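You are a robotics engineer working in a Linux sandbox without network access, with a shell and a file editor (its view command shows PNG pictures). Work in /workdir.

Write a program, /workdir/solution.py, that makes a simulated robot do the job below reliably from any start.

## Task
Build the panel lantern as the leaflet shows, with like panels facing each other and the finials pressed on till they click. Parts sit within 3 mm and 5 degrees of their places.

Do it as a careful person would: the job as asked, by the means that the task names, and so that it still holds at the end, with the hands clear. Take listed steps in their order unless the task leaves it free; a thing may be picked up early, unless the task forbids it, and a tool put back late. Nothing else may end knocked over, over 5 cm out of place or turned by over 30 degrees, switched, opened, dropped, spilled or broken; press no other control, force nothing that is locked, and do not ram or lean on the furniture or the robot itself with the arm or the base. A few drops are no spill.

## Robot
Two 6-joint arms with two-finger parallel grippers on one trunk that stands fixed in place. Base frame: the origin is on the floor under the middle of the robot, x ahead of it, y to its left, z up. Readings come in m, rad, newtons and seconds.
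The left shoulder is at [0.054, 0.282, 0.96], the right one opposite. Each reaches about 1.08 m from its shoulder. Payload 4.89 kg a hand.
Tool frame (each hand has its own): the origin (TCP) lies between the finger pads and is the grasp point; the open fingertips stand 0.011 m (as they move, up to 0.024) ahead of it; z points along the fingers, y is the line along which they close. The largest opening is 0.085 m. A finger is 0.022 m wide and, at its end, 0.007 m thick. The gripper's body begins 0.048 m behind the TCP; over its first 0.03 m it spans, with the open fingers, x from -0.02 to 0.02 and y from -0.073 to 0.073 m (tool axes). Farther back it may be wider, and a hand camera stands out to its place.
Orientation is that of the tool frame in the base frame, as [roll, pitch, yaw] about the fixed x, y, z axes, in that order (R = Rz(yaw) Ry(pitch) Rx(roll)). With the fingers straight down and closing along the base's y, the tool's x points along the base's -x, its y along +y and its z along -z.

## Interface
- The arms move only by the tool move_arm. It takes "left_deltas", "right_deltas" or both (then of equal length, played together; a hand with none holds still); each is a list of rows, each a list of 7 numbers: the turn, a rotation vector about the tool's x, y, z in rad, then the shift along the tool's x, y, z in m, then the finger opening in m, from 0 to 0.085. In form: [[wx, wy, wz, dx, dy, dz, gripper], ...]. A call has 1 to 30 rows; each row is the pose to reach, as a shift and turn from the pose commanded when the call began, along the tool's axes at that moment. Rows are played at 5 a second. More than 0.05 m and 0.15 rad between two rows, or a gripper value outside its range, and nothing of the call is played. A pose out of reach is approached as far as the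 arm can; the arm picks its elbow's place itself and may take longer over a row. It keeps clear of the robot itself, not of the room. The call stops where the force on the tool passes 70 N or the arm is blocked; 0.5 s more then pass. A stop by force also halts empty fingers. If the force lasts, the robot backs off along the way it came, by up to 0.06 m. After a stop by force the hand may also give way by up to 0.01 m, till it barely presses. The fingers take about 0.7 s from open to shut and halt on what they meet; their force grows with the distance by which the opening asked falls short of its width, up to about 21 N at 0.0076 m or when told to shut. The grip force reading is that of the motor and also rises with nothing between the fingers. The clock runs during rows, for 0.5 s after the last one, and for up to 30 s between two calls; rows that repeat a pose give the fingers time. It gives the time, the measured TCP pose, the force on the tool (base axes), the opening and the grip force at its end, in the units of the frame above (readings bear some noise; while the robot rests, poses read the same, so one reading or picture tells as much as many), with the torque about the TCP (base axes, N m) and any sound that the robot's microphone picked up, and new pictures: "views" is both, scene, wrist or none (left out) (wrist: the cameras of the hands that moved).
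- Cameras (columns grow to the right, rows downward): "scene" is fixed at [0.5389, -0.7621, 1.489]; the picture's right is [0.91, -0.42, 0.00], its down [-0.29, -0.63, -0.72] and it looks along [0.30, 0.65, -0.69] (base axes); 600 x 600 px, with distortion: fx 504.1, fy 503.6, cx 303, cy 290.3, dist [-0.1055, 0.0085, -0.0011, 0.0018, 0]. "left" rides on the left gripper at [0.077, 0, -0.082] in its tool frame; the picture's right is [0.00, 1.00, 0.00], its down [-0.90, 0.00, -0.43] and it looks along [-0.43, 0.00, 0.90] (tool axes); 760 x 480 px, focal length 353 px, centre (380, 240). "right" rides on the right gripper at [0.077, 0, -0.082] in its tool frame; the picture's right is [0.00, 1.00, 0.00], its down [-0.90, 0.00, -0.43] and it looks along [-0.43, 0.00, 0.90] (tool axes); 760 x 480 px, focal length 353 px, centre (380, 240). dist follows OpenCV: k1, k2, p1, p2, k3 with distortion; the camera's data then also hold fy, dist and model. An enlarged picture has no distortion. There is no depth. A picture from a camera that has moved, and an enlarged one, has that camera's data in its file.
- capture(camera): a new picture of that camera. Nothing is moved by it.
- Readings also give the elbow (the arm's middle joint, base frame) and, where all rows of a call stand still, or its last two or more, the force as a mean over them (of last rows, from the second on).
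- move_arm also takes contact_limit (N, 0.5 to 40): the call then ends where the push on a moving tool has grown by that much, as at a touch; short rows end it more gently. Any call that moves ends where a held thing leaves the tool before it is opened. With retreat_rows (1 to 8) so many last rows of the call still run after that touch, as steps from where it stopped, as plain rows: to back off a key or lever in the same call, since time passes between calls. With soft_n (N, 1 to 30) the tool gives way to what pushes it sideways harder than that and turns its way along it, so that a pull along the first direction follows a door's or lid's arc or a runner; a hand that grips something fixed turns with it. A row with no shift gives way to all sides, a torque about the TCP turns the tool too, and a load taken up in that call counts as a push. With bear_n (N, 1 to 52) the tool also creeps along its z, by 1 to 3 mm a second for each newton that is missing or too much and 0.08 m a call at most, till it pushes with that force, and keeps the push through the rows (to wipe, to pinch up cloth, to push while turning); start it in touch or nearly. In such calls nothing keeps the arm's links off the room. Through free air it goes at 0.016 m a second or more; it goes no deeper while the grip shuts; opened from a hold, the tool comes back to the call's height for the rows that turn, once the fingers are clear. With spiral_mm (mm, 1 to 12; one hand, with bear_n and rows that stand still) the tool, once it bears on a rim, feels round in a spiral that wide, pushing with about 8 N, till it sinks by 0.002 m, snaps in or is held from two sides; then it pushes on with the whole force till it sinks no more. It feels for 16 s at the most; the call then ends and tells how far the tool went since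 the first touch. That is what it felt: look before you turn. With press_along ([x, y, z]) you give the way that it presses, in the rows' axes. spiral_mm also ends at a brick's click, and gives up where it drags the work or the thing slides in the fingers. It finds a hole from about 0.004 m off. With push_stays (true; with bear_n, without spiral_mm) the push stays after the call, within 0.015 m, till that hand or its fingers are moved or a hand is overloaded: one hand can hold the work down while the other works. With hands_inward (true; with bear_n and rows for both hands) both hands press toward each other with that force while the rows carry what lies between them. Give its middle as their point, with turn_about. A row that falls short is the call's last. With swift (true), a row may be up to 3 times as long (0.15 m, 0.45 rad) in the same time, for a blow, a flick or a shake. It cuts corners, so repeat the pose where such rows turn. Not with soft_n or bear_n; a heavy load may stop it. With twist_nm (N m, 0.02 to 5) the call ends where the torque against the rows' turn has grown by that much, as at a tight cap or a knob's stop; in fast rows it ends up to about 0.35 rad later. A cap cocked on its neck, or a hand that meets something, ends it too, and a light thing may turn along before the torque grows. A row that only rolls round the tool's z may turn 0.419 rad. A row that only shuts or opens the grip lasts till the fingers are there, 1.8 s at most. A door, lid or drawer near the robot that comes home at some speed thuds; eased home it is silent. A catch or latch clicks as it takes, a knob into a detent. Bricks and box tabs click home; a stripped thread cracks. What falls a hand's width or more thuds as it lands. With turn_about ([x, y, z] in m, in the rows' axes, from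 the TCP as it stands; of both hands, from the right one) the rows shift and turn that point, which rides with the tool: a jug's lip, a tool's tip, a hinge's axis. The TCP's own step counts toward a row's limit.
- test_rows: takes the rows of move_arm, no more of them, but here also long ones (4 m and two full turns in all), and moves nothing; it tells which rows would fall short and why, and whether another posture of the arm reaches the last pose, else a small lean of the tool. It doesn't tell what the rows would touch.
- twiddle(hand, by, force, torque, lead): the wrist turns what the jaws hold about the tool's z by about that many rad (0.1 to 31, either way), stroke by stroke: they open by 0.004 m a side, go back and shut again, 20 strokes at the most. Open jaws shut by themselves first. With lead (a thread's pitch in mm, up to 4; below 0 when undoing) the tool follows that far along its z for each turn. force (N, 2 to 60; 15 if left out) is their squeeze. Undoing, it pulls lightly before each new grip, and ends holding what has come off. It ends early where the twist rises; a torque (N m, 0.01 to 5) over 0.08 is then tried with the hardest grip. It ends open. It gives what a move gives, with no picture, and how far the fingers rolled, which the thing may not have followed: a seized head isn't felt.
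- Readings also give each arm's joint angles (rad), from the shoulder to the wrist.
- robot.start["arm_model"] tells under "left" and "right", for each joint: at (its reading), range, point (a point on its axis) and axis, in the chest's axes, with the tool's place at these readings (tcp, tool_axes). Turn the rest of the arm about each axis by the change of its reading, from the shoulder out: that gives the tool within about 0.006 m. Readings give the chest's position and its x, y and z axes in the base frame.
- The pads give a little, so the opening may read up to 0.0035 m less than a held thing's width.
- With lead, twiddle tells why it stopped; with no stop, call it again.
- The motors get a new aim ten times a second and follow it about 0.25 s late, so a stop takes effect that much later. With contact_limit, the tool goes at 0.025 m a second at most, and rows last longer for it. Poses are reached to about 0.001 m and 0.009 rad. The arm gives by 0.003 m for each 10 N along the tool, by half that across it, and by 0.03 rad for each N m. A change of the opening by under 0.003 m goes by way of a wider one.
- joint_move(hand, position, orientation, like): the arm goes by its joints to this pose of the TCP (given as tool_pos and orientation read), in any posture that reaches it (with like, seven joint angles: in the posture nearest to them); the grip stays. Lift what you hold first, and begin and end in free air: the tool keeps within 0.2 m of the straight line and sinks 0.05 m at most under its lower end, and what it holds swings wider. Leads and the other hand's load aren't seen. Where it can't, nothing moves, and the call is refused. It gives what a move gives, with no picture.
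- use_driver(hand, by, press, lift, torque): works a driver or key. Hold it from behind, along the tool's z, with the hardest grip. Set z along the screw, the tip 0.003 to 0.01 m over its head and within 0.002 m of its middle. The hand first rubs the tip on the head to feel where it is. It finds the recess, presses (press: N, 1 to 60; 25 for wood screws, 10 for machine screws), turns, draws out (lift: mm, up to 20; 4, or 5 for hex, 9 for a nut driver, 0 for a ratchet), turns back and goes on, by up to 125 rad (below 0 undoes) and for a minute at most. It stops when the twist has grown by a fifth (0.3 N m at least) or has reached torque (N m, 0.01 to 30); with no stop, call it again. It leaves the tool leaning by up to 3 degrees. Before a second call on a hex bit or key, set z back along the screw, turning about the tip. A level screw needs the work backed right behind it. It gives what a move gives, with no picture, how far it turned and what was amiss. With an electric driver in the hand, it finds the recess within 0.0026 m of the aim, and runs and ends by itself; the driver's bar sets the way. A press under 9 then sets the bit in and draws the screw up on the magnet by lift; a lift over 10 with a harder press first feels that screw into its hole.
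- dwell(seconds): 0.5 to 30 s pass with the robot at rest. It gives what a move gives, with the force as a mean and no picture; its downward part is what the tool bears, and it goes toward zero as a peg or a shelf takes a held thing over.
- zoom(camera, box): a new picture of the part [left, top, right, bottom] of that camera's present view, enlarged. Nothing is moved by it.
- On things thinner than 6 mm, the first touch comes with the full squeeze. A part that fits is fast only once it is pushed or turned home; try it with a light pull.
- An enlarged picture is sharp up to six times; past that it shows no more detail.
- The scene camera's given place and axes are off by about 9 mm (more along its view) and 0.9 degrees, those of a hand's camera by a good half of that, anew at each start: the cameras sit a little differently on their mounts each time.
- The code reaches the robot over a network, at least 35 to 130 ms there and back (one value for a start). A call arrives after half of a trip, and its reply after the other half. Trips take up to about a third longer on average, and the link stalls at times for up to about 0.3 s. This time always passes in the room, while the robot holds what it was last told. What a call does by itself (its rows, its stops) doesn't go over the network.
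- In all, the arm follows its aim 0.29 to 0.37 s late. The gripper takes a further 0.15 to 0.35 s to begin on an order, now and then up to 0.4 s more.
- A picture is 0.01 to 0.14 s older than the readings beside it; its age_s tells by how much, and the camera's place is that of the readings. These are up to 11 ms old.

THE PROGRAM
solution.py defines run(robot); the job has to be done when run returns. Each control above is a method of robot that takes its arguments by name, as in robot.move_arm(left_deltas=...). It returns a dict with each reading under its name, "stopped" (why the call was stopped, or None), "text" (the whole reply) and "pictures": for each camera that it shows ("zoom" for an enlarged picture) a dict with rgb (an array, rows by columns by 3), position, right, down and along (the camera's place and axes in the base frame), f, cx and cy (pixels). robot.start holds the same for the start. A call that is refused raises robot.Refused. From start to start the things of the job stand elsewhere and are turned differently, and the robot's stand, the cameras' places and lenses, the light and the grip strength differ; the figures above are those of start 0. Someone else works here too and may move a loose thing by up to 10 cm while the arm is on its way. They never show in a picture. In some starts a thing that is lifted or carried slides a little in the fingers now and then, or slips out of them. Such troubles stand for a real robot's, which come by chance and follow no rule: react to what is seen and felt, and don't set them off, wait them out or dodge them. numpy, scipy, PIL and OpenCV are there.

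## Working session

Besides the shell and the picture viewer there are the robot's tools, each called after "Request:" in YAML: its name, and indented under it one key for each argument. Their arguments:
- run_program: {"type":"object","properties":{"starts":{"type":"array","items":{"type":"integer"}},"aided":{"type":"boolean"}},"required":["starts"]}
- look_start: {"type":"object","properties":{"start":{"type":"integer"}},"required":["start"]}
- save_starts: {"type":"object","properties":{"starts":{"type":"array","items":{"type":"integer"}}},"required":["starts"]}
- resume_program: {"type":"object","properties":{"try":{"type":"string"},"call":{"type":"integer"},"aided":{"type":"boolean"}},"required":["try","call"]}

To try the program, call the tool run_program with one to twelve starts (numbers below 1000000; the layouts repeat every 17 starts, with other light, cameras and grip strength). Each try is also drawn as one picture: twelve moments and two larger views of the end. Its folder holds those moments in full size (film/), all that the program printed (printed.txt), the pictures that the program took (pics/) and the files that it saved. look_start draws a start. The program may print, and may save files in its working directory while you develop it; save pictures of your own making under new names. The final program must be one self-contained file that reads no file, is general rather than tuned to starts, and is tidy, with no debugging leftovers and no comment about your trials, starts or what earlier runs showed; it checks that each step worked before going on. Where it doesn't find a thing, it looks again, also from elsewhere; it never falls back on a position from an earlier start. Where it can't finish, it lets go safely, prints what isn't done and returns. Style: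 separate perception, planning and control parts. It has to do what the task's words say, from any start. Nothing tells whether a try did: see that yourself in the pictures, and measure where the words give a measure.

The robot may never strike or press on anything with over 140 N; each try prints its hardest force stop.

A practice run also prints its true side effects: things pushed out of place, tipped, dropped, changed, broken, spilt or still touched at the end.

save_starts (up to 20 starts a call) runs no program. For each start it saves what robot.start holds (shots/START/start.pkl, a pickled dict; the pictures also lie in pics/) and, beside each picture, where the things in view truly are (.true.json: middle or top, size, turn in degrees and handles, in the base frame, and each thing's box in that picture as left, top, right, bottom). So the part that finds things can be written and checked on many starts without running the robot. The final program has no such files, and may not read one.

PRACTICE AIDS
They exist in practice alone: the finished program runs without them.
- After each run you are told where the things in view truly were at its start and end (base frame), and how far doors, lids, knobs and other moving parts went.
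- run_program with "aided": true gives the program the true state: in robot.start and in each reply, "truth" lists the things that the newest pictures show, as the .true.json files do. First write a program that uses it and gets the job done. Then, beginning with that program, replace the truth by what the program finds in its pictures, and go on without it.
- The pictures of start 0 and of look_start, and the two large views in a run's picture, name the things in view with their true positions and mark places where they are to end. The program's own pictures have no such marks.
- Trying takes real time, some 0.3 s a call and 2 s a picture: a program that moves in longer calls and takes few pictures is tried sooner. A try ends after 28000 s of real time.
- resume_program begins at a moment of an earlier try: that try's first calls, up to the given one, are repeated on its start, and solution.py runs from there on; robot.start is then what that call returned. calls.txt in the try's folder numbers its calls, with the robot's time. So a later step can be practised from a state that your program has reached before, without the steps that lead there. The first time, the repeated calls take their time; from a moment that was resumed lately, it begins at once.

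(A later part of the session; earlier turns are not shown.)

```bash
cd /workdir/work; cat src/e1_grasps.py
```

```text
# ======================================================================================
# Planning: where the parts belong, and how to take them there
# ======================================================================================

BUILD_ORDER = [(CANDLE, 0), (CHIMNEY, 0), *((POST, k) for k in range(4)), (BLUE_PANEL, 0), (BLUE_PANEL, 1),
               (RED_PANEL, 2), (RED_PANEL, 3), (CROWN, 0), (DIFFUSER, 0), *((FINIAL, k) for k in range(4))]
SLOTS = ((0, 1), (2, 3), (0, 2), (1, 3))  # the pairs of posts between which the panels go
PANELS = (BLUE_PANEL, RED_PANEL)
CROWN_LEVEL = SHOULDER - TENON
# By how much each part sinks into its place, and at which height over it it is measured.
SINKING = {CANDLE: (RING_HEIGHT, 0.033), CHIMNEY: (RING_HEIGHT, 0.067), POST: (TENON, 0.045),
           **{panel: (CROWN_LEVEL, 0.149) for panel in PANELS}, CROWN: (POST_HEIGHT - SHOULDER, 0.046),
           DIFFUSER: (PLUG_HEIGHT, 0.033), FINIAL: (0.012, 0.034)}
# How far above its place a panel may be let go and by how much it may lean, the gentlest way first.
PANEL_STYLES = ((0, 0), (0.012, 0), (0.024, 0), (0.024, 1.5), (0.04, 2), (0.055, 2.5), (0.07, 2.8), (0.07, 3.2))


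def drawn_seat(shape, number):
    """A part's place in the frame of the base."""
    posts = np.multiply(QUADRANTS, PITCH)
    if shape in PANELS:
        a, b = posts[list(SLOTS[number])]
        return shift(*(a + b) / 2) @ turn(UP, 90 * (a[0] == b[0]))
    return {POST: shift(*posts[number], -TENON), CROWN: shift(z=CROWN_LEVEL),
            DIFFUSER: shift(z=CROWN_LEVEL + CROWN_HEIGHT - PLUG_HEIGHT),
            FINIAL: shift(*posts[number], CROWN_LEVEL + CROWN_HEIGHT)}.get(shape, np.eye(4))


def spanning(frame_near, drawn, measured):
    """The frame, shifted and turned on the level, that lays the drawn points best on the measured ones."""
    a, b = (points[:, :2] - points[:, :2].mean(0) for points in (drawn, apply(np.linalg.inv(frame_near), measured)))
    turned = frame_near @ turn(UP, np.degrees(np.arctan2(np.sum(a[:, 0] * b[:, 1] - a[:, 1] * b[:, 0]), np.sum(a * b))))
    return moved(turned, (measured - apply(turned, drawn)).mean(0) * [1, 1, 0])


class Spot:
    """A plain place where a part may be set down. Its pose is given in the frame of its support, if any."""

    posts, aside, styles = (), 0, ((0, 0),)

    def __init__(self, shape, pose, depth=0.008, supports=()):
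        self.shape, self.pose, self.supports = shape, pose, supports
        self.depth, self.hover = depth, depth + SLIDE + 0.01

    @property
    def home(self):
        """The part's pose when it is in."""
        return self.supports[0].pose @ self.pose if self.supports else self.pose

    @property
    def mouth(self):
        """The part's pose when it begins to go in."""
        return moved(self.home, self.depth * UP)

    @property
    def points(self):
        """The region where the part meets its place, to be looked at."""
        own = Part(self.shape, self.mouth).points
        low, high = own.min(0), own.max(0)
        return corners(block(*zip(low - (0.008, 0.008, 0), (*high[:2] + 0.008, low[2] + 0.025))))

    def leaning(self, lean, pose):
        """The motion that tips things toward the robot, about the lower edge of a panel at this pose.
        At the end of the arm's reach a panel goes in like that, and its posts give way with it."""
        return pose @ turn(EX * np.sign(pose[0, 1]), lean) @ np.linalg.inv(pose)

    def track(self, drop=0.0, lean=0.0):
        """The part's poses on its way in: to be measured, hovering, entering, engaged and to be let go."""
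        home, mouth = self.home, self.mouth
        hovering = moved(self.leaning(2.8 * lean, mouth) @ mouth, (self.hover - self.depth) * UP)
        inside = np.array([moved(mouth, -min(0.03, 0.7 * self.depth) * UP), moved(home, drop * UP)])
        return np.array([moved(hovering, self.aside), hovering, self.leaning(2 * lean, mouth) @ mouth,
                         *self.leaning(lean, home) @ inside])

    def holds(self, part):
        """Whether the part sits here. It cannot be too low, so that is put down to the pictures."""
        offset = part.middle - Part(self.shape, self.home).middle
        offset[2] = max(offset[2] - 0.0007, 0)
        tilt = angle_between((part.pose @ self.shape.turns)[:, :3, 2], self.home[:3, 2]).min()
        return np.linalg.norm(offset) < 0.0027 and tilt < 4.2


class Seat(Spot):
    """A part's place on the lantern, as given by the parts that are there already."""

    def __init__(self, scene, shape, number):
        self.scene, self.shape, self.number = scene, shape, number
        self.depth, self.hover = SINKING[shape]
        posts = {CROWN: range(4), FINIAL: [number]}.get(shape, SLOTS[number] if shape in PANELS else [])
        self.posts = [scene.built[POST, k] for k in posts]
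        self.supports = [scene.built[CROWN, 0] if shape in (DIFFUSER, FINIAL) else scene.base, *self.posts]
        self.drawn_posts = np.array([drawn_seat(POST, k)[:3, 3] for k in posts])
        if shape in PANELS:
            self.aside, self.styles = 0.022 * unit(scene.base.pose[:3, 3] - self.home[:3, 3]), PANEL_STYLES

    @property
    def tops(self):
        return np.array([apply(post.pose, POST_HEIGHT * UP) for post in self.posts])

    @property
    def home(self):
        frame_below = self.supports[0].pose @ np.linalg.inv(drawn_seat(self.supports[0].shape, 0))
        home = frame_below @ drawn_seat(self.shape, self.number)
        return moved(home, (self.tops[0] - home[:3, 3]) * [1, 1, 0]) if self.shape is FINIAL else home

    @property
    def mouth(self):
        """Posts have some play, so it is their pins or the tops of their grooves that count."""
        if len(self.posts) < 2:
            return super().mouth
        meeting = self.tops
        if self.shape in PANELS:
            grooves = [post.pose @ POST.turns @ (0.007, 0, SHOULDER, 1) for post in self.posts]
            meeting = np.array([min(ends[:, :3], key=lambda end: np.linalg.norm(end - meeting.mean(0))) for ends in grooves])
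        below = spanning(self.scene.base.pose, self.drawn_posts, meeting)
        return moved(below @ drawn_seat(self.shape, self.number), self.depth * UP)


@dataclass(eq=False)
class Handling:
    """A family of grips."""
    width: float  # of the part between the pads
    opening: float
    grips: np.ndarray = None  # tool poses in the part's frame
    costs: np.ndarray = None
    pitches: np.ndarray = None  # of the tool from its grip as it takes the part, which then swings into line
    sag: float = 0.0  # by which the part may hang lower for that


def handling(shape, width, tilts, floors, overshoots=(0.009,), spots=(np.eye(4),), spare=0.018, toll=0):
    """All grips that lean by one of the tilts, with the pads' lowest corner at one of the floors and
    their tips so far past one of the spots. What comes earlier in each list is preferred."""
    found, breadth = [], np.ptp(corners(shape.boxes)[:, 0])
    for tilt, roll, *options in itertools.product(tilts, (0, 180), *map(enumerate, (floors, overshoots, spots))):
        ranks, (floor, overshoot, spot) = zip(*options)
        height = floor + overshoot * np.cos(np.radians(tilt)) + FINGER_WIDTH / 2 * np.sin(np.radians(tilt))
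        grip = spot @ shift(z=height) @ turn(EY, -tilt) @ FINGERS_DOWN @ turn(UP, roll)
        cost = toll + np.dot(ranks, (0.3, 0.4, 0)) + 1.3 * abs(spot[0, 3]) / breadth + ((tilt - 30) / 55) ** 2
        found.append((grip @ shift(z=overshoot - fingertips(width)), cost))
    grips, costs = map(np.array, zip(*found))
    free = clearance(carried(hand_boxes(width + 0.004), grips), shape.boxes) > 0.002
    return Handling(width, width + spare, grips[free], costs[free], np.tile(np.eye(4), (free.sum(), 1, 1)))


def scooping(opening=0.02):
    """Shallow grips on the edges of a panel that lies low. The hand is pitched to keep off the floor
    as one finger goes under the edge."""
    half, found = PANEL_WIDTH / 2, []
    edges = [*(shift(x, 0, PANEL_HEIGHT) for x in (0, -0.03)),
             *(shift(-half, 0, z) @ turn(EY, -90) for z in (0.06, 0.095)),
             shift(0.005 - half, 0, PANEL_HEIGHT - 0.005) @ turn(EY, -45)]
    for edge, roll, depth, pitch in itertools.product(edges, (0, 180), (0.016, 0.011, 0.007), (0, 15, 27, 36, 45, 54)):
        to_edge = shift(z=fingertips(PANEL_THICKNESS) - depth)
        grip = edge @ FINGERS_DOWN @ turn(UP, roll) @ np.linalg.inv(to_edge)
        for sign in (-1, 1):
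            pitched = to_edge @ turn(EX, sign * pitch) @ shift(y=sign * 0.007) @ np.linalg.inv(to_edge)
            if clearance(carried(whole_hand(opening), (grip @ pitched)[None]), RED_PANEL.boxes) > 0.001:
                found.append((grip, 3 - 100 * depth + (pitch / 45) ** 2, pitched))
    return Handling(PANEL_THICKNESS, opening, *map(np.array, zip(*found)), sag=0.085)


HANDLING = {
    CANDLE: handling(CANDLE, 0.038, range(0, 91, 15), [0.0095]),
    CHIMNEY: handling(CHIMNEY, 0.0508, range(0, 91, 15), [0.035]),
    POST: handling(POST, 0.018, (25, 40, 55, 70, 80, 90), (0.1, 0.075), (0.009, 0.004)),
    CROWN: handling(CROWN, 0.033, range(0, 61, 15), [-0.004], [0], [shift(y=-0.0586), shift(y=0.0586)]),
    DIFFUSER: handling(DIFFUSER, 0.018, range(0, 61, 15), [0.012], spots=[turn(UP, by) for by in range(0, 90, 15)]),
    FINIAL: handling(FINIAL, 0.02, (22, *range(0, 136, 15)), [0.003], (0.009, 0.006, 0.003), [shift(), shift(0.005)]),
    **dict.fromkeys(PANELS, handling(RED_PANEL, PANEL_THICKNESS, (0, 15, 30, 45, 55, 65, 71, 76),
                                     PANEL_HEIGHT - np.array([0.048, 0.036, 0.026, 0.018, 0.011]),
                                     spots=[shift(x) for x in (0, -0.015, -0.028, -0.04)]))}
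MAKESHIFT = {  # further grips, for parts that are astray
    POST: handling(POST, 0.018, range(45, 136, 15), (0.09, 0.115, 0.07, 0.05, 0.03), (0.004, -0.001), spare=0.009, toll=1),
    CROWN: handling(CROWN, 0.033, range(0, 46, 15), (-0.004, 0.0025), [0],
                    [shift(x, y) for x in (0, -0.02, 0.02) for y in (-0.0586, 0.0586)], spare=0.011, toll=1),
    **dict.fromkeys(PANELS, scooping())}
LEAST_REACH = 0.004


def withdrawn(poses, share=1.0):
    """The tool poses drawn back and up in the plane of the pads, from where the hand comes to a part."""
    closing = poses[..., :3, 1]
    return moved(poses, 0.06 * share * unit(unit(UP - closing * closing[..., 2:]) - poses[..., :3, 2]))


def reach_cost(slack):
    return np.where(slack > LEAST_REACH, 2 * ramp(slack, 0.06, 0) ** 2 + 3 * ramp(slack, 0.01, 0), np.inf)


def station_costs(side, how, shut, obstacles):
    """The cost of each track of tool poses, at whose last pose a part is taken or left."""
    opened = np.stack([withdrawn(shut[:, -1], share) for share in (0, 0.4, 1)], 1)
    costs = reach_cost(joints_for(side, np.concatenate([shut, opened], 1))[1].min(1))
    for stations, opening in ((opened, how.opening), (shut, how.width)):
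        for fingers, least, ample in ((True, 0.0008, 0.005), (False, 0.003, 0.014)):
            live = np.isfinite(costs)
            stack = stations[live].reshape(-1, 4, 4)
            bulk = carried(finger_boxes(opening), stack) if fingers else arm_boxes(side, stack, hand_boxes(opening))
            gaps = clearance(bulk, obstacles, ample).reshape(-1, stations.shape[1]).min(1)
            costs[live] += np.where(gaps > least, (0.3 if fingers else 0.7) * ramp(gaps, ample, least), np.inf)
    return costs


def best_turns(side, how, track, turns, grips, obstacles):
    """For each grip, which of a part's equivalent turns suits the arm best on this track, and its cost."""
    tools = track @ turns[:, None] @ grips[:, None, None]
    costs = station_costs(side, how, tools.reshape(-1, *track.shape), obstacles).reshape(tools.shape[:2])
    costs += 0.05 * abs(joints_for(side, tools[:, :, -1])[0] - joints_for(side, HOMES[side])[0]).sum(-1)
    costs += 0.5 * (turns[:, 2, 2] < 0)
    return turns[costs.argmin(1)], costs.min(1)


def free_height(part, obstacles):
    """How far a part has to go straight up to be free."""
    heights = np.array([0.015, 0.02, 0.03, 0.045, 0.06, 0.09, 0.12, 0.135, 0.15, 0.16])
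    lifted = carried(part.shape.boxes, moved(part.pose, np.outer(heights, UP)))
    return min(heights[clearance(lifted, obstacles) > 0.006], default=heights[-1])


@dataclass
class Transfer:
    cost: float
    side: str
    part: Part
    how: Handling
    grip: np.ndarray  # the tool's pose in the part's frame, after the part's turn at either end
    pick_turn: np.ndarray
    pitch: np.ndarray  # of the tool as it takes the part
    lift: float
    place: Spot = None
    place_turn: np.ndarray = None
    style: tuple = (0, 0)

    @property
    def pick(self):
        return self.part.pose @ self.pick_turn @ self.grip @ self.pitch

    @property
    def lifted(self):
        return moved(self.pick, self.lift * UP)

    @property
    def track(self):
        return self.place.track(*self.style) @ self.place_turn

    def adapt(self, grip):
        """Takes a bolder style if this grip leaves too little reach. Returns whether the place is in reach."""
        def slack(style):
            return joints_for(self.side, replace(self, style=style).track @ grip)[1].min()

        bolder = [style for style in self.place.styles if style >= self.style]
        self.style = max(bolder, key=lambda style: min(slack(style), 1.5 * LEAST_REACH))
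        return slack(self.style) > 0

    def resembles(self, other):
        return self.side == other.side and distance_between(self.grip @ self.pitch, other.grip @ other.pitch) < 0.03


def plan_picks(part, obstacles):
    """The ways in which the arms can take the part."""
    shape, height, picks = part.shape, free_height(part, obstacles) + SLIDE, []
    families = [HANDLING[shape], MAKESHIFT[shape]] if part.astray and shape in MAKESHIFT else [HANDLING[shape]]
    for how, side in itertools.product(families, SIDES):
        track = moved(part.pose, np.outer((1, 0.25, 0), (height + how.sag) * UP))
        turns, costs = best_turns(side, how, track, shape.turns, how.grips @ how.pitches, obstacles)
        picks += [Transfer(cost, side, part, how, *option, height + how.sag)
                  for cost, *option in zip(costs + how.costs, how.grips, turns, how.pitches) if cost < np.inf]
    return picks


def plan_transfers(picks, place, obstacles):
    """The picks by which a part can also be taken to this place, the best first."""
    transfers, families = [], dict.fromkeys((pick.side, pick.how) for pick in picks)
    for style, (side, how) in itertools.product(place.styles, families):
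        toll, bound = np.dot(style, (80, 0.5)), min((transfer.cost for transfer in transfers), default=np.inf)
        chosen = [pick for pick in picks if (pick.side, pick.how) == (side, how) and pick.cost + toll < bound + 1]
        if chosen:
            grips = np.array([pick.grip for pick in chosen])
            turns, costs = best_turns(side, how, place.track(*style), place.shape.turns, grips, obstacles)
            transfers += [replace(pick, cost=pick.cost + cost + toll, place=place, place_turn=place_turn, style=style)
                          for pick, place_turn, cost in zip(chosen, turns, costs) if cost < np.inf]
    return sorted(transfers, key=lambda transfer: transfer.cost)


DRAG_LENGTHS = (0.012, 0.03, 0.06, 0.09, 0.12, 0.16, 0.22)
DRAG_TURNS = np.array([turn(UP, heading) @ turn(EY, -tilt) @ FINGERS_DOWN @ turn(UP, roll) @ shift(z=-fingertips(0))
                       for heading in range(0, 360, 30) for tilt in (0, 22, 45) for roll in (0, 180)])


def touches_on(part, site):
    """Tool poses in which the shut fingertips rest on top of a part."""
    eyes = [part.middle + share * (point - part.middle) + UP for point in part.points for share in (0.4, 0.75)]
    tops = [eye - UP * drop for eye in eyes if (drop := first_hits(eye, -UP[None], part.boxes)[0]) < np.inf]
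    turns = frame(axes=site[:3, :3]) @ DRAG_TURNS
    turns = moved(turns, np.outer(abs(turns[:, 2, 0]), FINGER_WIDTH / 2 * UP))
    return np.concatenate([moved(turns, top) for top in np.unique(np.round(tops, 3), axis=0)])


def plan_drags(part, scene):
    """Ways to drag a part to where it can be taken, the shortest first: the arm, its pose and its shift."""
    obstacles, touches = scene.obstacles(part), touches_on(part, scene.site)
    least = min(clearance(part.boxes[None], obstacles)[0], 0) - 0.002
    for length, heading in itertools.product(DRAG_LENGTHS, range(0, 360, 30)):
        by = length * (scene.site @ turn(UP, heading))[:3, 0]
        steps = np.outer(np.linspace(1, 0, 2 + int(length / 0.02)), by)
        there = replace(part, pose=moved(part.pose, by))
        if (apply(np.linalg.inv(scene.site), there.middle)[0] < TABLE_X[0] + 0.025
                or clearance(carried(part.boxes, frame(steps)), obstacles).min() < least
                or len(plan_picks(there, obstacles)) < 5):
            continue
        tracks = np.stack([withdrawn(moved(touches, by)), *(moved(touches, step) for step in steps)], 1)
        ahead = ((touches @ shift(z=fingertips(0)))[:, :3, 3] - part.middle) @ unit(by)
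        for side in SIDES:
            costs = station_costs(side, Handling(0, 0), tracks, obstacles) + 2 * touches[:, 2, 2] + 10 * abs(ahead + 0.015)
            if costs.min() < np.inf:
                yield side, touches[costs.argmin()], by


def finished_lantern(scene):
    return join(*(carried(shape.boxes, scene.base.pose @ drawn_seat(shape, k)) for shape, k in BUILD_ORDER))


def holder_spots(scene, part):
    """The empty places in the holders that take such a part. A panel may also stand on its side."""
    shape, spots = part.shape, []
    if shape in PANELS:
        sideways = shift(z=PANEL_WIDTH / 2) @ turn(EY, 90) @ shift(z=-PANEL_HEIGHT / 2)
        spots = [Spot(shape, way, SLOT_DEPTH, [slot]) for way in (np.eye(4), sideways) for slot in scene.loose(SLOT)]
    elif shape is POST:
        spots = [Spot(shape, scene.site @ rest, TENON) for rest in POST_RESTS]
    elif shape is CROWN:
        spots = [Spot(shape, scene.site @ CROWN_REST)]
    return [spot for spot in spots if not spot.holds(part)
            and clearance(carried(shape.boxes, spot.track()[:2]), scene.things(part)).min() > 0.005]


def floor_spots(scene, part):
    """Places for the part on the board in front of the base: the most open ones upright, then as it lies."""
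    floor = scene.floor(*np.reshape(np.meshgrid((-0.165, -0.135), np.arange(-0.33, 0.09, 0.03)), (2, -1)))
    floor = floor[np.linalg.norm(floor - part.middle, axis=1) > 0.05]
    ways = [turn(EX, 90), turn(EX, -90)] if part.shape is POST else [np.eye(4)]
    for axes in (*((scene.site @ way)[:3, :3] for way in ways), *[part.pose[:3, :3]] * (part.shape in BULK)):
        there = Part(part.shape, frame(axes=axes))
        foot = (*there.middle[:2], corners(there.boxes)[:, 2].min())
        poses = moved(there.pose, floor - foot)
        room = clearance(carried(part.shape.boxes, poses), scene.things(part), 0.04)
        best = np.argsort(0.1 * abs(floor[:, 1]) - room)[:3]
        yield from (Spot(part.shape, poses[k]) for k in best if room[k] > 0.012)


def free_spots(scene, part):
    return [*holder_spots(scene, part), *(floor_spots(scene, part) if part.shape in (POST, *BULK) else ())]
```

Request:
run_program:
  starts: [201,202]

```text
start 201: the program ran to its end; ended at 1629 s after 664 calls; force stops 0; side effects: none; picture: runs/032_start201/film.png
truly, at the start (base frame, m): battery candle middle [0.742, -0.186, 0.773], turned 158.0 degrees; opal chimney middle [0.675, -0.299, 0.789], turned 82.0 degrees; grooved post middle [0.719, 0.35, 0.835], turned -90.0 degrees; grooved post middle [0.784, 0.35, 0.835], turned -90.0 degrees; grooved post middle [0.849, 0.35, 0.835], turned -90.0 degrees; grooved post middle [0.914, 0.35, 0.835], turned -90.0 degrees; fabric panel middle [0.85, 0.24, 0.811], turned -90.0 degrees; fabric panel middle [0.718, 0.24, 0.811], turned -90.0 degrees; fabric panel middle [0.915, 0.24, 0.811], turned -90.0 degrees; fabric panel middle [0.785, 0.24, 0.811], turned -90.0 degrees; crown frame middle [0.864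, -0.15, 0.769], turned -90.0 degrees; opal diffuser middle [0.831, -0.312, 0.765], turned -25.0 degrees; finial middle [0.717, -0.355, 0.764], turned 151.0 degrees; finial middle [0.756, -0.05, 0.764], turned -147.0 degrees; finial middle [0.663, -0.041, 0.752], turned -81.0 degrees; finial middle [0.988, -0.174, 0.752], turned -107.0 degrees
truly, at the end (base frame, m): battery candle middle [0.869, 0.049, 0.799], turned -172.0 degrees; grooved post middle [0.927, -0.009, 0.839], turned -90.0 degrees; grooved post middle [0.927, 0.107, 0.839], turned -90.0 degrees; grooved post middle [0.811, 0.108, 0.839], turned 0.0 degrees; grooved post middle [0.811, -0.009, 0.839], turned -90.0 degrees; fabric panel middle [0.927, 0.049, 0.837], turned -90.0 degrees; fabric panel middle [0.869, -0.009, 0.837], turned 180.0 degrees; fabric panel middle [0.811, 0.049, 0.837], turned -90.0 degrees; fabric panel middle [0.869, 0.107, 0.837], turned 0.0 degrees; crown frame middle [0.869, 0.049, 0.903], turned -90.0 degrees; opal diffuser middle [0.869, 0.049, 0.915], turned 0.0 degrees; finial middle [0.811, -0.009, 0.921], turned -179.0 degrees; finial middle [0.927, 0.107, 0.921], turned 167.0 degrees; finial middle [0.811, 0.108, 0.921], turned -111.0 degrees; finial middle [0.927, -0.009, 0.921], turned -126.0 degrees
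Trying again: the post slipped out of the fingers.
Trying again: the post cannot be taken straight to its place.
Trying again: the post cannot be taken straight to its place.
Trying again: the post slipped out of the fingers.
Trying again: there is no way to the place of the post.
Trying again: there is no way to the place of the post.
Trying again: the post cannot be taken straight to its place.
Trying again: the red panel slipped out of the fingers.
Trying again: the red panel cannot be taken straight to its place.
Trying again: the finial is not where it was.
The lantern is built.

start 202: the program ran to its end; ended at 1069 s after 439 calls; force stops 0; side effects: none; picture: runs/032_start202/film.png
truly, at the start (base frame, m): battery candle middle [0.723, 0.143, 0.773], turned 55.0 degrees; opal chimney middle [0.71, -0.435, 0.766], turned -9.0 degrees; grooved post middle [0.719, 0.35, 0.835], turned -90.0 degrees; grooved post middle [0.784, 0.35, 0.835], turned -90.0 degrees; grooved post middle [0.849, 0.35, 0.835], turned -90.0 degrees; grooved post middle [0.914, 0.35, 0.835], turned -90.0 degrees; fabric panel middle [0.85, 0.24, 0.811], turned -90.0 degrees; fabric panel middle [0.718, 0.24, 0.811], turned -90.0 degrees; fabric panel middle [0.915, 0.24, 0.811], turned -90.0 degrees; fabric panel middle [0.785, 0.24, 0.811], turned -90.0 degrees; crown frame middle [0.864, -0.15, 0.769], turned -90.0 degrees; opal diffuser middle [0.832, -0.373, 0.763], turned -10.0 degrees; finial middle [0.849, 0.164, 0.764], turned -4.0 degrees; finial middle [0.922, -0.301, 0.764], turned -15.0 degrees; finial middle [0.752, -0.287, 0.764], turned 9.0 degrees; finial middle [0.693, -0.026, 0.764], turned -75.0 degrees
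truly, at the end (base frame, m): battery candle middle [0.87, 0.049, 0.799], turned 39.0 degrees; grooved post middle [0.927, -0.009, 0.839], turned -90.0 degrees; grooved post middle [0.811, -0.009, 0.839], turned -89.0 degrees; grooved post middle [0.927, 0.108, 0.839], turned -90.0 degrees; grooved post middle [0.811, 0.108, 0.839], turned -90.0 degrees; fabric panel middle [0.811, 0.05, 0.837], turned -90.0 degrees; fabric panel middle [0.87, 0.107, 0.837], turned 0.0 degrees; fabric panel middle [0.927, 0.049, 0.837], turned -90.0 degrees; fabric panel middle [0.87, -0.009, 0.837], turned -1.0 degrees; crown frame middle [0.869, 0.05, 0.903], turned -90.0 degrees; opal diffuser middle [0.868, 0.05, 0.915], turned 0.0 degrees; finial middle [0.927, -0.009, 0.921], turned -112.0 degrees; finial middle [0.811, 0.108, 0.921], turned -16.0 degrees; finial middle [0.811, -0.009, 0.921], turned 39.0 degrees; finial middle [0.927, 0.108, 0.921], turned -30.0 degrees
Trying again: the diffuser is not where it was.
The lantern is built.
```

```bash
cd /workdir/work; cp -r src src_032; cp ../solution.py solution_032.py; cat src/g_job.py
```

```text
# ======================================================================================
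# The job
# ======================================================================================

LOOSE_PARTS = {DIFFUSER: 1, CHIMNEY: 1, CANDLE: 1, FINIAL: 4}  # large ones first: they hide small ones
OVERVIEWS = ((0.68, 0.27, 1.17), (0.6, 0.2, 1.3), (0.75, 0.4, 1.25))  # places of the left camera
CALIBRATION_VIEWS = ((-10, 0, 0.3), (35, 22, 0.27), (-30, 30, 0.4), (-75, 8, 0.29), (10, 35, 0.33), (-45, 5, 0.36))
TABLE_PATCHES = [(x, y) for x in (-0.15, 0.12) for y in (-0.42, -0.14, 0.14, 0.42)]
TRIES = 8


class Job:
    def __init__(self, robot):
        self.scene = Scene()
        self.hands = Hands(robot, self.scene)
        self.failures = []  # the transfers that went wrong in the present step

    def survey(self):
        """Finds the board, calibrates the cameras on it and finds all parts."""
        scene, views = self.scene, self.find_board()
        scene.unexplored = carried(join(block((-0.3, 0.3), (-0.7, 0.7), (TABLE_LEVEL, 0.065)),
                                        block((0.2, 0.5), (-0.5, 0.5), (TABLE_LEVEL, 0.26))), scene.site)
        racked = join(*(part.boxes for part in scene.parts if part.shape not in (BASE, HOLDERS)))
        for plan in (CALIBRATION_VIEWS[:4], CALIBRATION_VIEWS[4:]):
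            views += self.calibration_views(plan)
            poses = calibrate(views, scene.site, carried(racked, np.linalg.inv(scene.site)))
            if poses:
                break
        else:
            raise Mishap('the base is not seen well enough')
        scene.lay_out(poses[BASE])
        scene.lay_out(poses[BASE], rack_colours(views, scene))
        scene.parts.append(Part(CROWN, poses[CROWN]))
        scene.parts += filter(None, [find_leaflet(views, scene)])
        for shape, count in LOOSE_PARTS.items():
            find_parts(shape, count, spots(shape, views, scene)[:count + 2], views, scene)
        for shape, count in LOOSE_PARTS.items():
            self.search(shape, count, scene.site[:3, 3], views)
        scene.unexplored = join()

    def find_board(self):
        axes = turn(EY, 8) @ FINGERS_DOWN
        views = []
        for x, y, z in OVERVIEWS:
            for side, arm in self.hands.arms.items():
                pose = moved(axes, (x, SIDES[side] * y - 0.05, z) - apply(axes, CAMERA_MOUNT[:3, 3]))
                if self.hands.travel(arm, pose):
                    views.append(self.hands.look(arm))
                    arm.camera.balance(views[-1].rgb)
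            site = find_board(views[-2:])
            if site is not None:
                self.scene.lay_out(site)
                return views[-2:]
        raise Mishap('the board is not to be seen')

    def calibration_views(self, plan):
        views = []
        for side, arm in self.hands.arms.items():
            self.hands.park(self.hands.other(arm))
            for heading, tilt, distance in plan:
                axes = turn(UP, SIDES[side] * heading) @ turn(EY, -tilt) @ FINGERS_DOWN
                pose = moved(axes, apply(self.scene.site, -0.04 * EY) - apply(axes @ CAMERA_MOUNT, distance * UP))
                if self.hands.travel(arm, pose):
                    views.append(self.hands.look(arm))
        return views

    def search(self, shape, count, near, views=()):
        """Looks over the table, from `near` outward, until so many loose parts of this shape are known."""
        scene, views, tried = self.scene, list(views), [np.full(3, np.inf)]
        patches = sorted(scene.floor(*np.transpose(TABLE_PATCHES)), key=lambda patch: np.linalg.norm(patch - near))
        for patch in [None if views else np.r_[near[:2], patches[0][2]], *patches]:
            if len(scene.loose(shape)) >= count:
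                break
            region = None if patch is None else corners(box(patch, (0.2, 0.24, 0.02)))
            fresh = [] if patch is None else self.hands.views_of(region, 0.32, 2, enlarged=False, steepness=0.75)
            views += fresh
            for spot in spots(shape, views, scene)[:count + 1] if shape in BULK else ():
                if len(scene.loose(shape)) < count and np.linalg.norm(tried - spot, axis=1).min() > 0.015:
                    tried.append(spot)
                    find_parts(shape, 1, [spot], self.close_views(shape, spot), scene)
            if fresh and len(scene.loose(shape)) < count:
                self.track_down(shape, patch + 0.05 * UP, fresh)

    def track_down(self, shape, near, views):
        """Adds a part to the scene that the views show near this point, however it lies."""
        scene = self.scene
        part, vote = hunt(shape, near, 0.09, views, scene)
        for _ in range(2):
            if vote < 0.2:
                return
            scene.parts.append(part)
            views = views[-3:] + self.hands.views_of(part.points, 0.26, 3, part)
            scene.parts.remove(part)
            part, vote = hunt(shape, part.middle, 0.03, views, scene)
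            found = settle(part, views, scene)
            if found.score > SURE:
                scene.parts.append(Part(shape, found.pose, astray=True))
                return

    def close_views(self, shape, spot, subject=None):
        size = 1.3 * max(BULK[shape][1], shape.height)
        return self.hands.views_of(corners(box(spot + size / 2 * UP, np.full(3, size))), 0.2, 2, subject)

    def inspect(self, part):
        """Takes a close look at a part. Returns whether it is there."""
        scene = self.scene
        floor = scene.floor(*apply(np.linalg.inv(scene.site), part.middle)[:2])
        if part.shape in BULK and part.points[:, 2].min() < floor[2] + 0.015:
            found = identify(part.shape, floor, self.close_views(part.shape, floor, part), scene.things(part))
            part.pose = found.pose if found.score > SURE else part.pose
            return found.score > SURE
        views = self.hands.views_of(part.points, 0.25, 2, part)
        heights = np.outer((0, 0.008, 0.016, 0.024, 0.032), UP)
        return refit(part, views, scene, 0.0012, 1.5, least=0.45, shifts=heights).score > 0.45

    def locate(self, part, poses):
        """Looks for a part at these poses, and returns whether it is at one of them. If it isn't, it is
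        struck from the scene and searched for on the table."""
        near = part.middle
        for pose in poses:
            part.pose = pose
            if self.inspect(part):
                return True
        self.scene.parts.remove(part)
        self.search(part.shape, len(self.scene.loose(part.shape)) + 1, near)
        return False

    def sits(self, part, place, views):
        """Whether the part is in its place. Where the views do not show that, a closer look decides."""
        expected = part.pose
        found = refit(part, views, self.scene, 0.001, 1.2, least=0.4, shifts=np.outer((0, 0.007), UP))
        return (found.score > 0.4 and place.holds(part)) or (self.locate(part, [expected]) and place.holds(part))

    def plan(self, part, places):
        """The best transfer to the first of the places that allows one. Grips that have failed count less."""
        obstacles = self.scene.obstacles(part)
        picks = plan_picks(part, obstacles)
        for pick in picks:
            pick.cost += 0.7 * sum(map(pick.resembles, self.failures))
        transfers = (transfer for place in places for transfer in plan_transfers(picks, place, obstacles)[:6])
        return next((transfer for transfer in transfers if has_route(transfer, obstacles)), None)

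    def choose(self, seat):
        """The loose part that is best taken to the seat. One that is nearly in it comes first, and so does
        one that is astray, unless it has to wait till the others are out of its way."""
        def distance(part):
            return np.linalg.norm(part.middle - Part(seat.shape, seat.home).middle)

        parts = sorted(self.scene.loose(seat.shape), key=distance)
        if len(parts) == 1 or distance(parts[0]) < 0.05:
            return parts[0]
        for part in parts:
            if part.astray and (distance(part) < 0.12 or plan_picks(part, self.scene.obstacles(part))):
                return part
        transfers = [transfer for part in parts if (transfer := self.plan(part, [seat]))]
        return min(transfers, key=lambda t: t.cost + distance(t.part)).part if transfers else parts[0]

    def carry_out(self, transfer):
        """Moves a part to its place, and returns whether it sits there."""
        hands, part, place = self.hands, transfer.part, transfer.place
        arm = hands.arms[transfer.side]
        origin, home = part.pose @ transfer.pick_turn, place.home @ transfer.place_turn
        try:
            hands.pick(transfer)
            hands.insert(transfer)
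        except Mishap:
            self.failures.append(transfer)
            self.recover(transfer, origin, home)
            raise
        arm.let_go(transfer.how.opening)
        if part.shape is FINIAL and place.posts and not arm.clicked:
            raise Mishap('the finial has come loose again')
        part.pose, part.astray, views = home, False, hands.both_views(part.points)
        refit_supports(place.supports[:1], views, self.scene)
        return self.sits(part, place, views)

    def recover(self, transfer, origin, home):
        """Leaves the hand empty and clear after a mishap, and finds out where the part is."""
        arm, part, place = self.hands.arms[transfer.side], transfer.part, None
        if arm.load:
            back = Spot(part.shape, origin, max(transfer.lift - SLIDE - 0.01, 0.008))
            spots = free_spots(self.scene, part)
            place = self.hands.put_down(transfer, [back, *spots] if part.shape in BULK else [*spots, back])
        arm.let_go(transfer.how.opening)
        if place:
            part.astray = part.astray and place is back
        poses = (place.home,) if place else (origin, home)
        self.locate(part, [pose for pose in poses if np.hypot(*(Part(part.shape, pose).middle - part.middle)[:2]) < 0.04])

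    def set_aside(self, part):
        transfer = self.plan(part, free_spots(self.scene, part))
        if transfer:
            self.carry_out(transfer)
        return transfer is not None

    def drag_free(self, part):
        """Drags a part that is astray to where it can be taken. Returns whether there was a way to."""
        for side, touch, by in itertools.islice(plan_drags(part, self.scene), 6) if part.astray else ():
            if self.hands.drag(side, touch, by):
                part.pose = moved(part.pose, by)
                self.locate(part, [])
                return True
        return False

    def clear_the_way(self):
        """Fetches the finials that the finished lantern would put out of reach."""
        for part in self.scene.loose(FINIAL):
            picks = plan_picks(part, join(self.scene.obstacles(part), finished_lantern(self.scene)))
            if min((pick.cost for pick in picks), default=np.inf) > 2.5 and self.locate(part, [part.pose]):
                self.set_aside(part)

    def install(self, shape, number):
        """Makes one try at a step of the leaflet, or at what has to be done before it."""
        scene, seat = self.scene, Seat(self.scene, shape, number)
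        if not scene.loose(shape):
            self.search(shape, 1, scene.site[:3, 3])
        if not scene.loose(shape):
            raise Mishap(f'no {shape.name} is to be found')
        part = self.choose(seat)
        if shape in BULK and not self.locate(part, [part.pose]):
            raise Mishap(f'the {shape.name} is not where it was')
        if shape is FINIAL or not seat.holds(part):
            transfer = self.plan(part, [seat])
            if not transfer or (part.astray and transfer.style[0]):
                if self.make_room(part) or not transfer:
                    raise Mishap(f'the {shape.name} cannot be taken straight to its place')
            if not self.carry_out(transfer):
                raise Mishap(f'the {shape.name} does not sit in its place')
        scene.built[shape, number] = part

    def make_room(self, part):
        """Sets a part aside, or else the nearest loose part that can be. Returns whether there was one."""
        def distance(other):
            return np.linalg.norm(other.middle - part.middle)

        others = [other for shape in HANDLING for other in self.scene.loose(shape)
                  if other is part or other.astray or shape in BULK]
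        near = sorted((other for other in others if distance(other) < 0.15), key=distance)
        return any(self.set_aside(other) or self.drag_free(other) for other in near)

    def review_frame(self):
        """Looks over the open lantern, and takes back the steps whose parts are found elsewhere."""
        scene = self.scene
        views = self.hands.views_of(apply(scene.base.pose, corners(box(0.07 * UP, np.full(3, 0.14)))), 0.28, 2)
        refit_supports([scene.base], views, scene)
        for step, part in list(scene.built.items()):
            if fit(part.shape, part.pose, views, scene.things(part), 0.001, 1.2).refuted:
                count = len(scene.loose(part.shape))
                del scene.built[step]
                if not self.locate(part, [part.pose]) and len(scene.loose(part.shape)) == count:
                    scene.parts.append(part)
                    scene.built[step] = part

    def review_top(self):
        """Looks over the top of the lantern, and takes back the steps whose parts have been put out of place."""
        scene, crown = self.scene, self.scene.built[CROWN, 0]
        views = self.hands.views_of(np.vstack([crown.points, crown.points + 0.025 * UP]), 0.24, 2, crown)
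        refit_supports([crown], views, scene)
        for step, part in list(scene.built.items()):
            if part.shape in (DIFFUSER, FINIAL):
                del scene.built[step]
                if self.sits(part, Seat(scene, *step), views):
                    scene.built[step] = part

    def assemble(self):
        """Takes the steps that are not done yet, in their order."""
        built, tries = self.scene.built, dict.fromkeys(BUILD_ORDER, 0)
        while step := next((step for step in BUILD_ORDER if step not in built), None):
            tries[step] += 1
            if tries[step] > TRIES:
                raise Mishap(f'the {step[0].name} could not be fitted')
            try:
                self.install(*step)
                self.failures = []
            except Mishap as mishap:
                print(f'Trying again: {mishap}.')
                if built and (CROWN, 0) not in built:
                    self.review_frame()

    def build(self):
        self.survey()
        with contextlib.suppress(Mishap):
            self.clear_the_way()
        for _ in range(2):
            if len(self.scene.built) < len(BUILD_ORDER):
                self.assemble()
                self.review_top()


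def run(robot):
    job = Job(robot)
    try:
        job.build()
    except Mishap as mishap:
        print(f'Giving up: {mishap}.')
    for arm in job.hands.arms.values():
        with contextlib.suppress(Mishap):
            job.hands.park(arm)
    missing = [shape.name for shape, number in BUILD_ORDER if (shape, number) not in job.scene.built]
    print(f'Not done: {", ".join(missing)}.' if missing else 'The lantern is built.')
```

View /workdir/runs/032_start201/film.png

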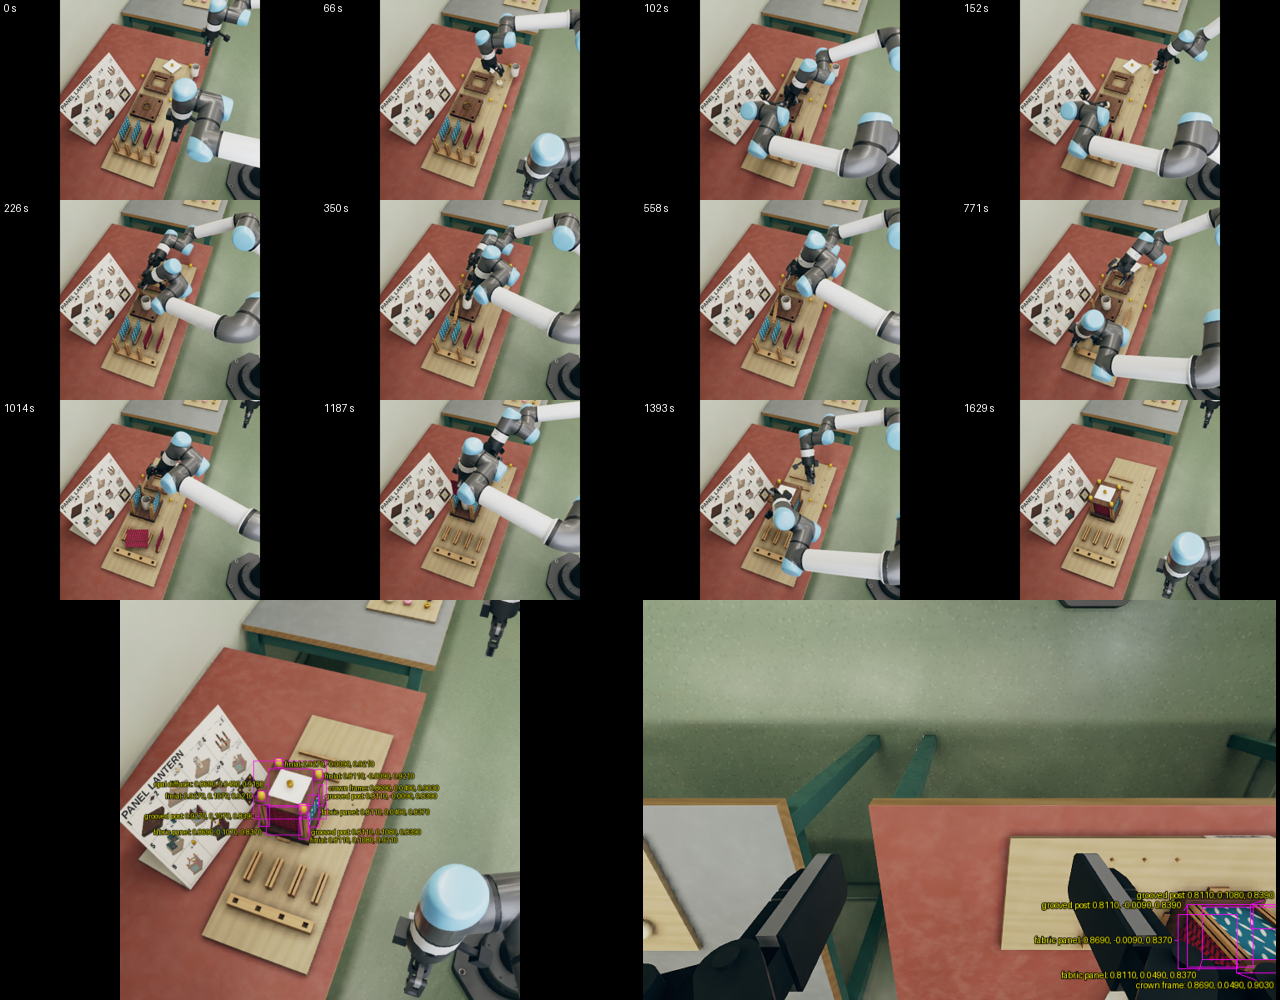

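```bash
cd /workdir/runs; for r in 032_start201 032_start202 030_start45 030_start51 031_start37; do echo $r; ls -la --time-style=full-iso $r | head -12 | awk '{print $7,$9}' | tr '\n' ' '; echo; ls $r/pics | wc -l; ls -l --time-style=full-iso $r/pics | sed -n '2p;$p' | awk '{print $7,$9}'; done
```

```text
032_start201
  03:08:31.552787544 . 02:26:19.316700272 .. 00:00:00.000000000 calls.txt 03:08:31.356787537 film 00:00:00.000000000 film.png 03:07:28.761701611 pics 03:07:40.556785786 printed.txt 02:26:18.505843266 solution.py 
392
00:00:00.000000000 000_left.json
00:00:00.000000000 719_zoom.png
032_start202
  02:55:29.000760574 . 02:26:19.316700272 .. 00:00:00.000000000 calls.txt 02:55:28.884760570 film 00:00:00.000000000 film.png 02:54:37.877774946 pics 02:54:49.776759222 printed.txt 02:26:19.327531464 solution.py 
266
00:00:00.000000000 000_left.json
00:00:00.000000000 487_zoom.png
030_start45
  00:56:02.524513586 . 02:26:19.316700272 .. 00:00:00.000000000 calls.txt 00:55:19.504512103 dev.pkl 00:56:02.400513582 film 00:00:00.000000000 film.png 00:55:19.508512103 log.txt 00:55:05.074276082 pics 00:55:19.508512103 printed.txt 00:24:24.384448168 solution.py 00:55:05.096511607 v 
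228
00:00:00.000000000 000_left.json
00:00:00.000000000 436_zoom.png
030_start51
  00:58:07.660517899 . 02:26:19.316700272 .. 00:00:00.000000000 calls.txt 00:57:25.072516431 dev.pkl 00:58:07.440517891 film 00:00:00.000000000 film.png 00:57:25.072516431 log.txt 00:57:09.965278996 pics 00:57:25.072516431 printed.txt 00:24:25.161833165 solution.py 00:57:09.988515911 v 
230
00:00:00.000000000 000_left.json
00:00:00.000000000 455_zoom.png
031_start37
  01:33:16.864590591 . 02:26:19.316700272 .. 00:00:00.000000000 calls.txt 01:32:35.204589155 dev.pkl 01:33:16.676590584 film 00:00:00.000000000 film.png 01:32:35.204589155 log.txt 01:32:24.345683843 pics 01:32:35.208589155 printed.txt 01:05:31.689030323 solution.py 01:32:24.408588783 v 
242
00:00:00.000000000 000_left.json
00:00:00.000000000 400_zoom.png
```

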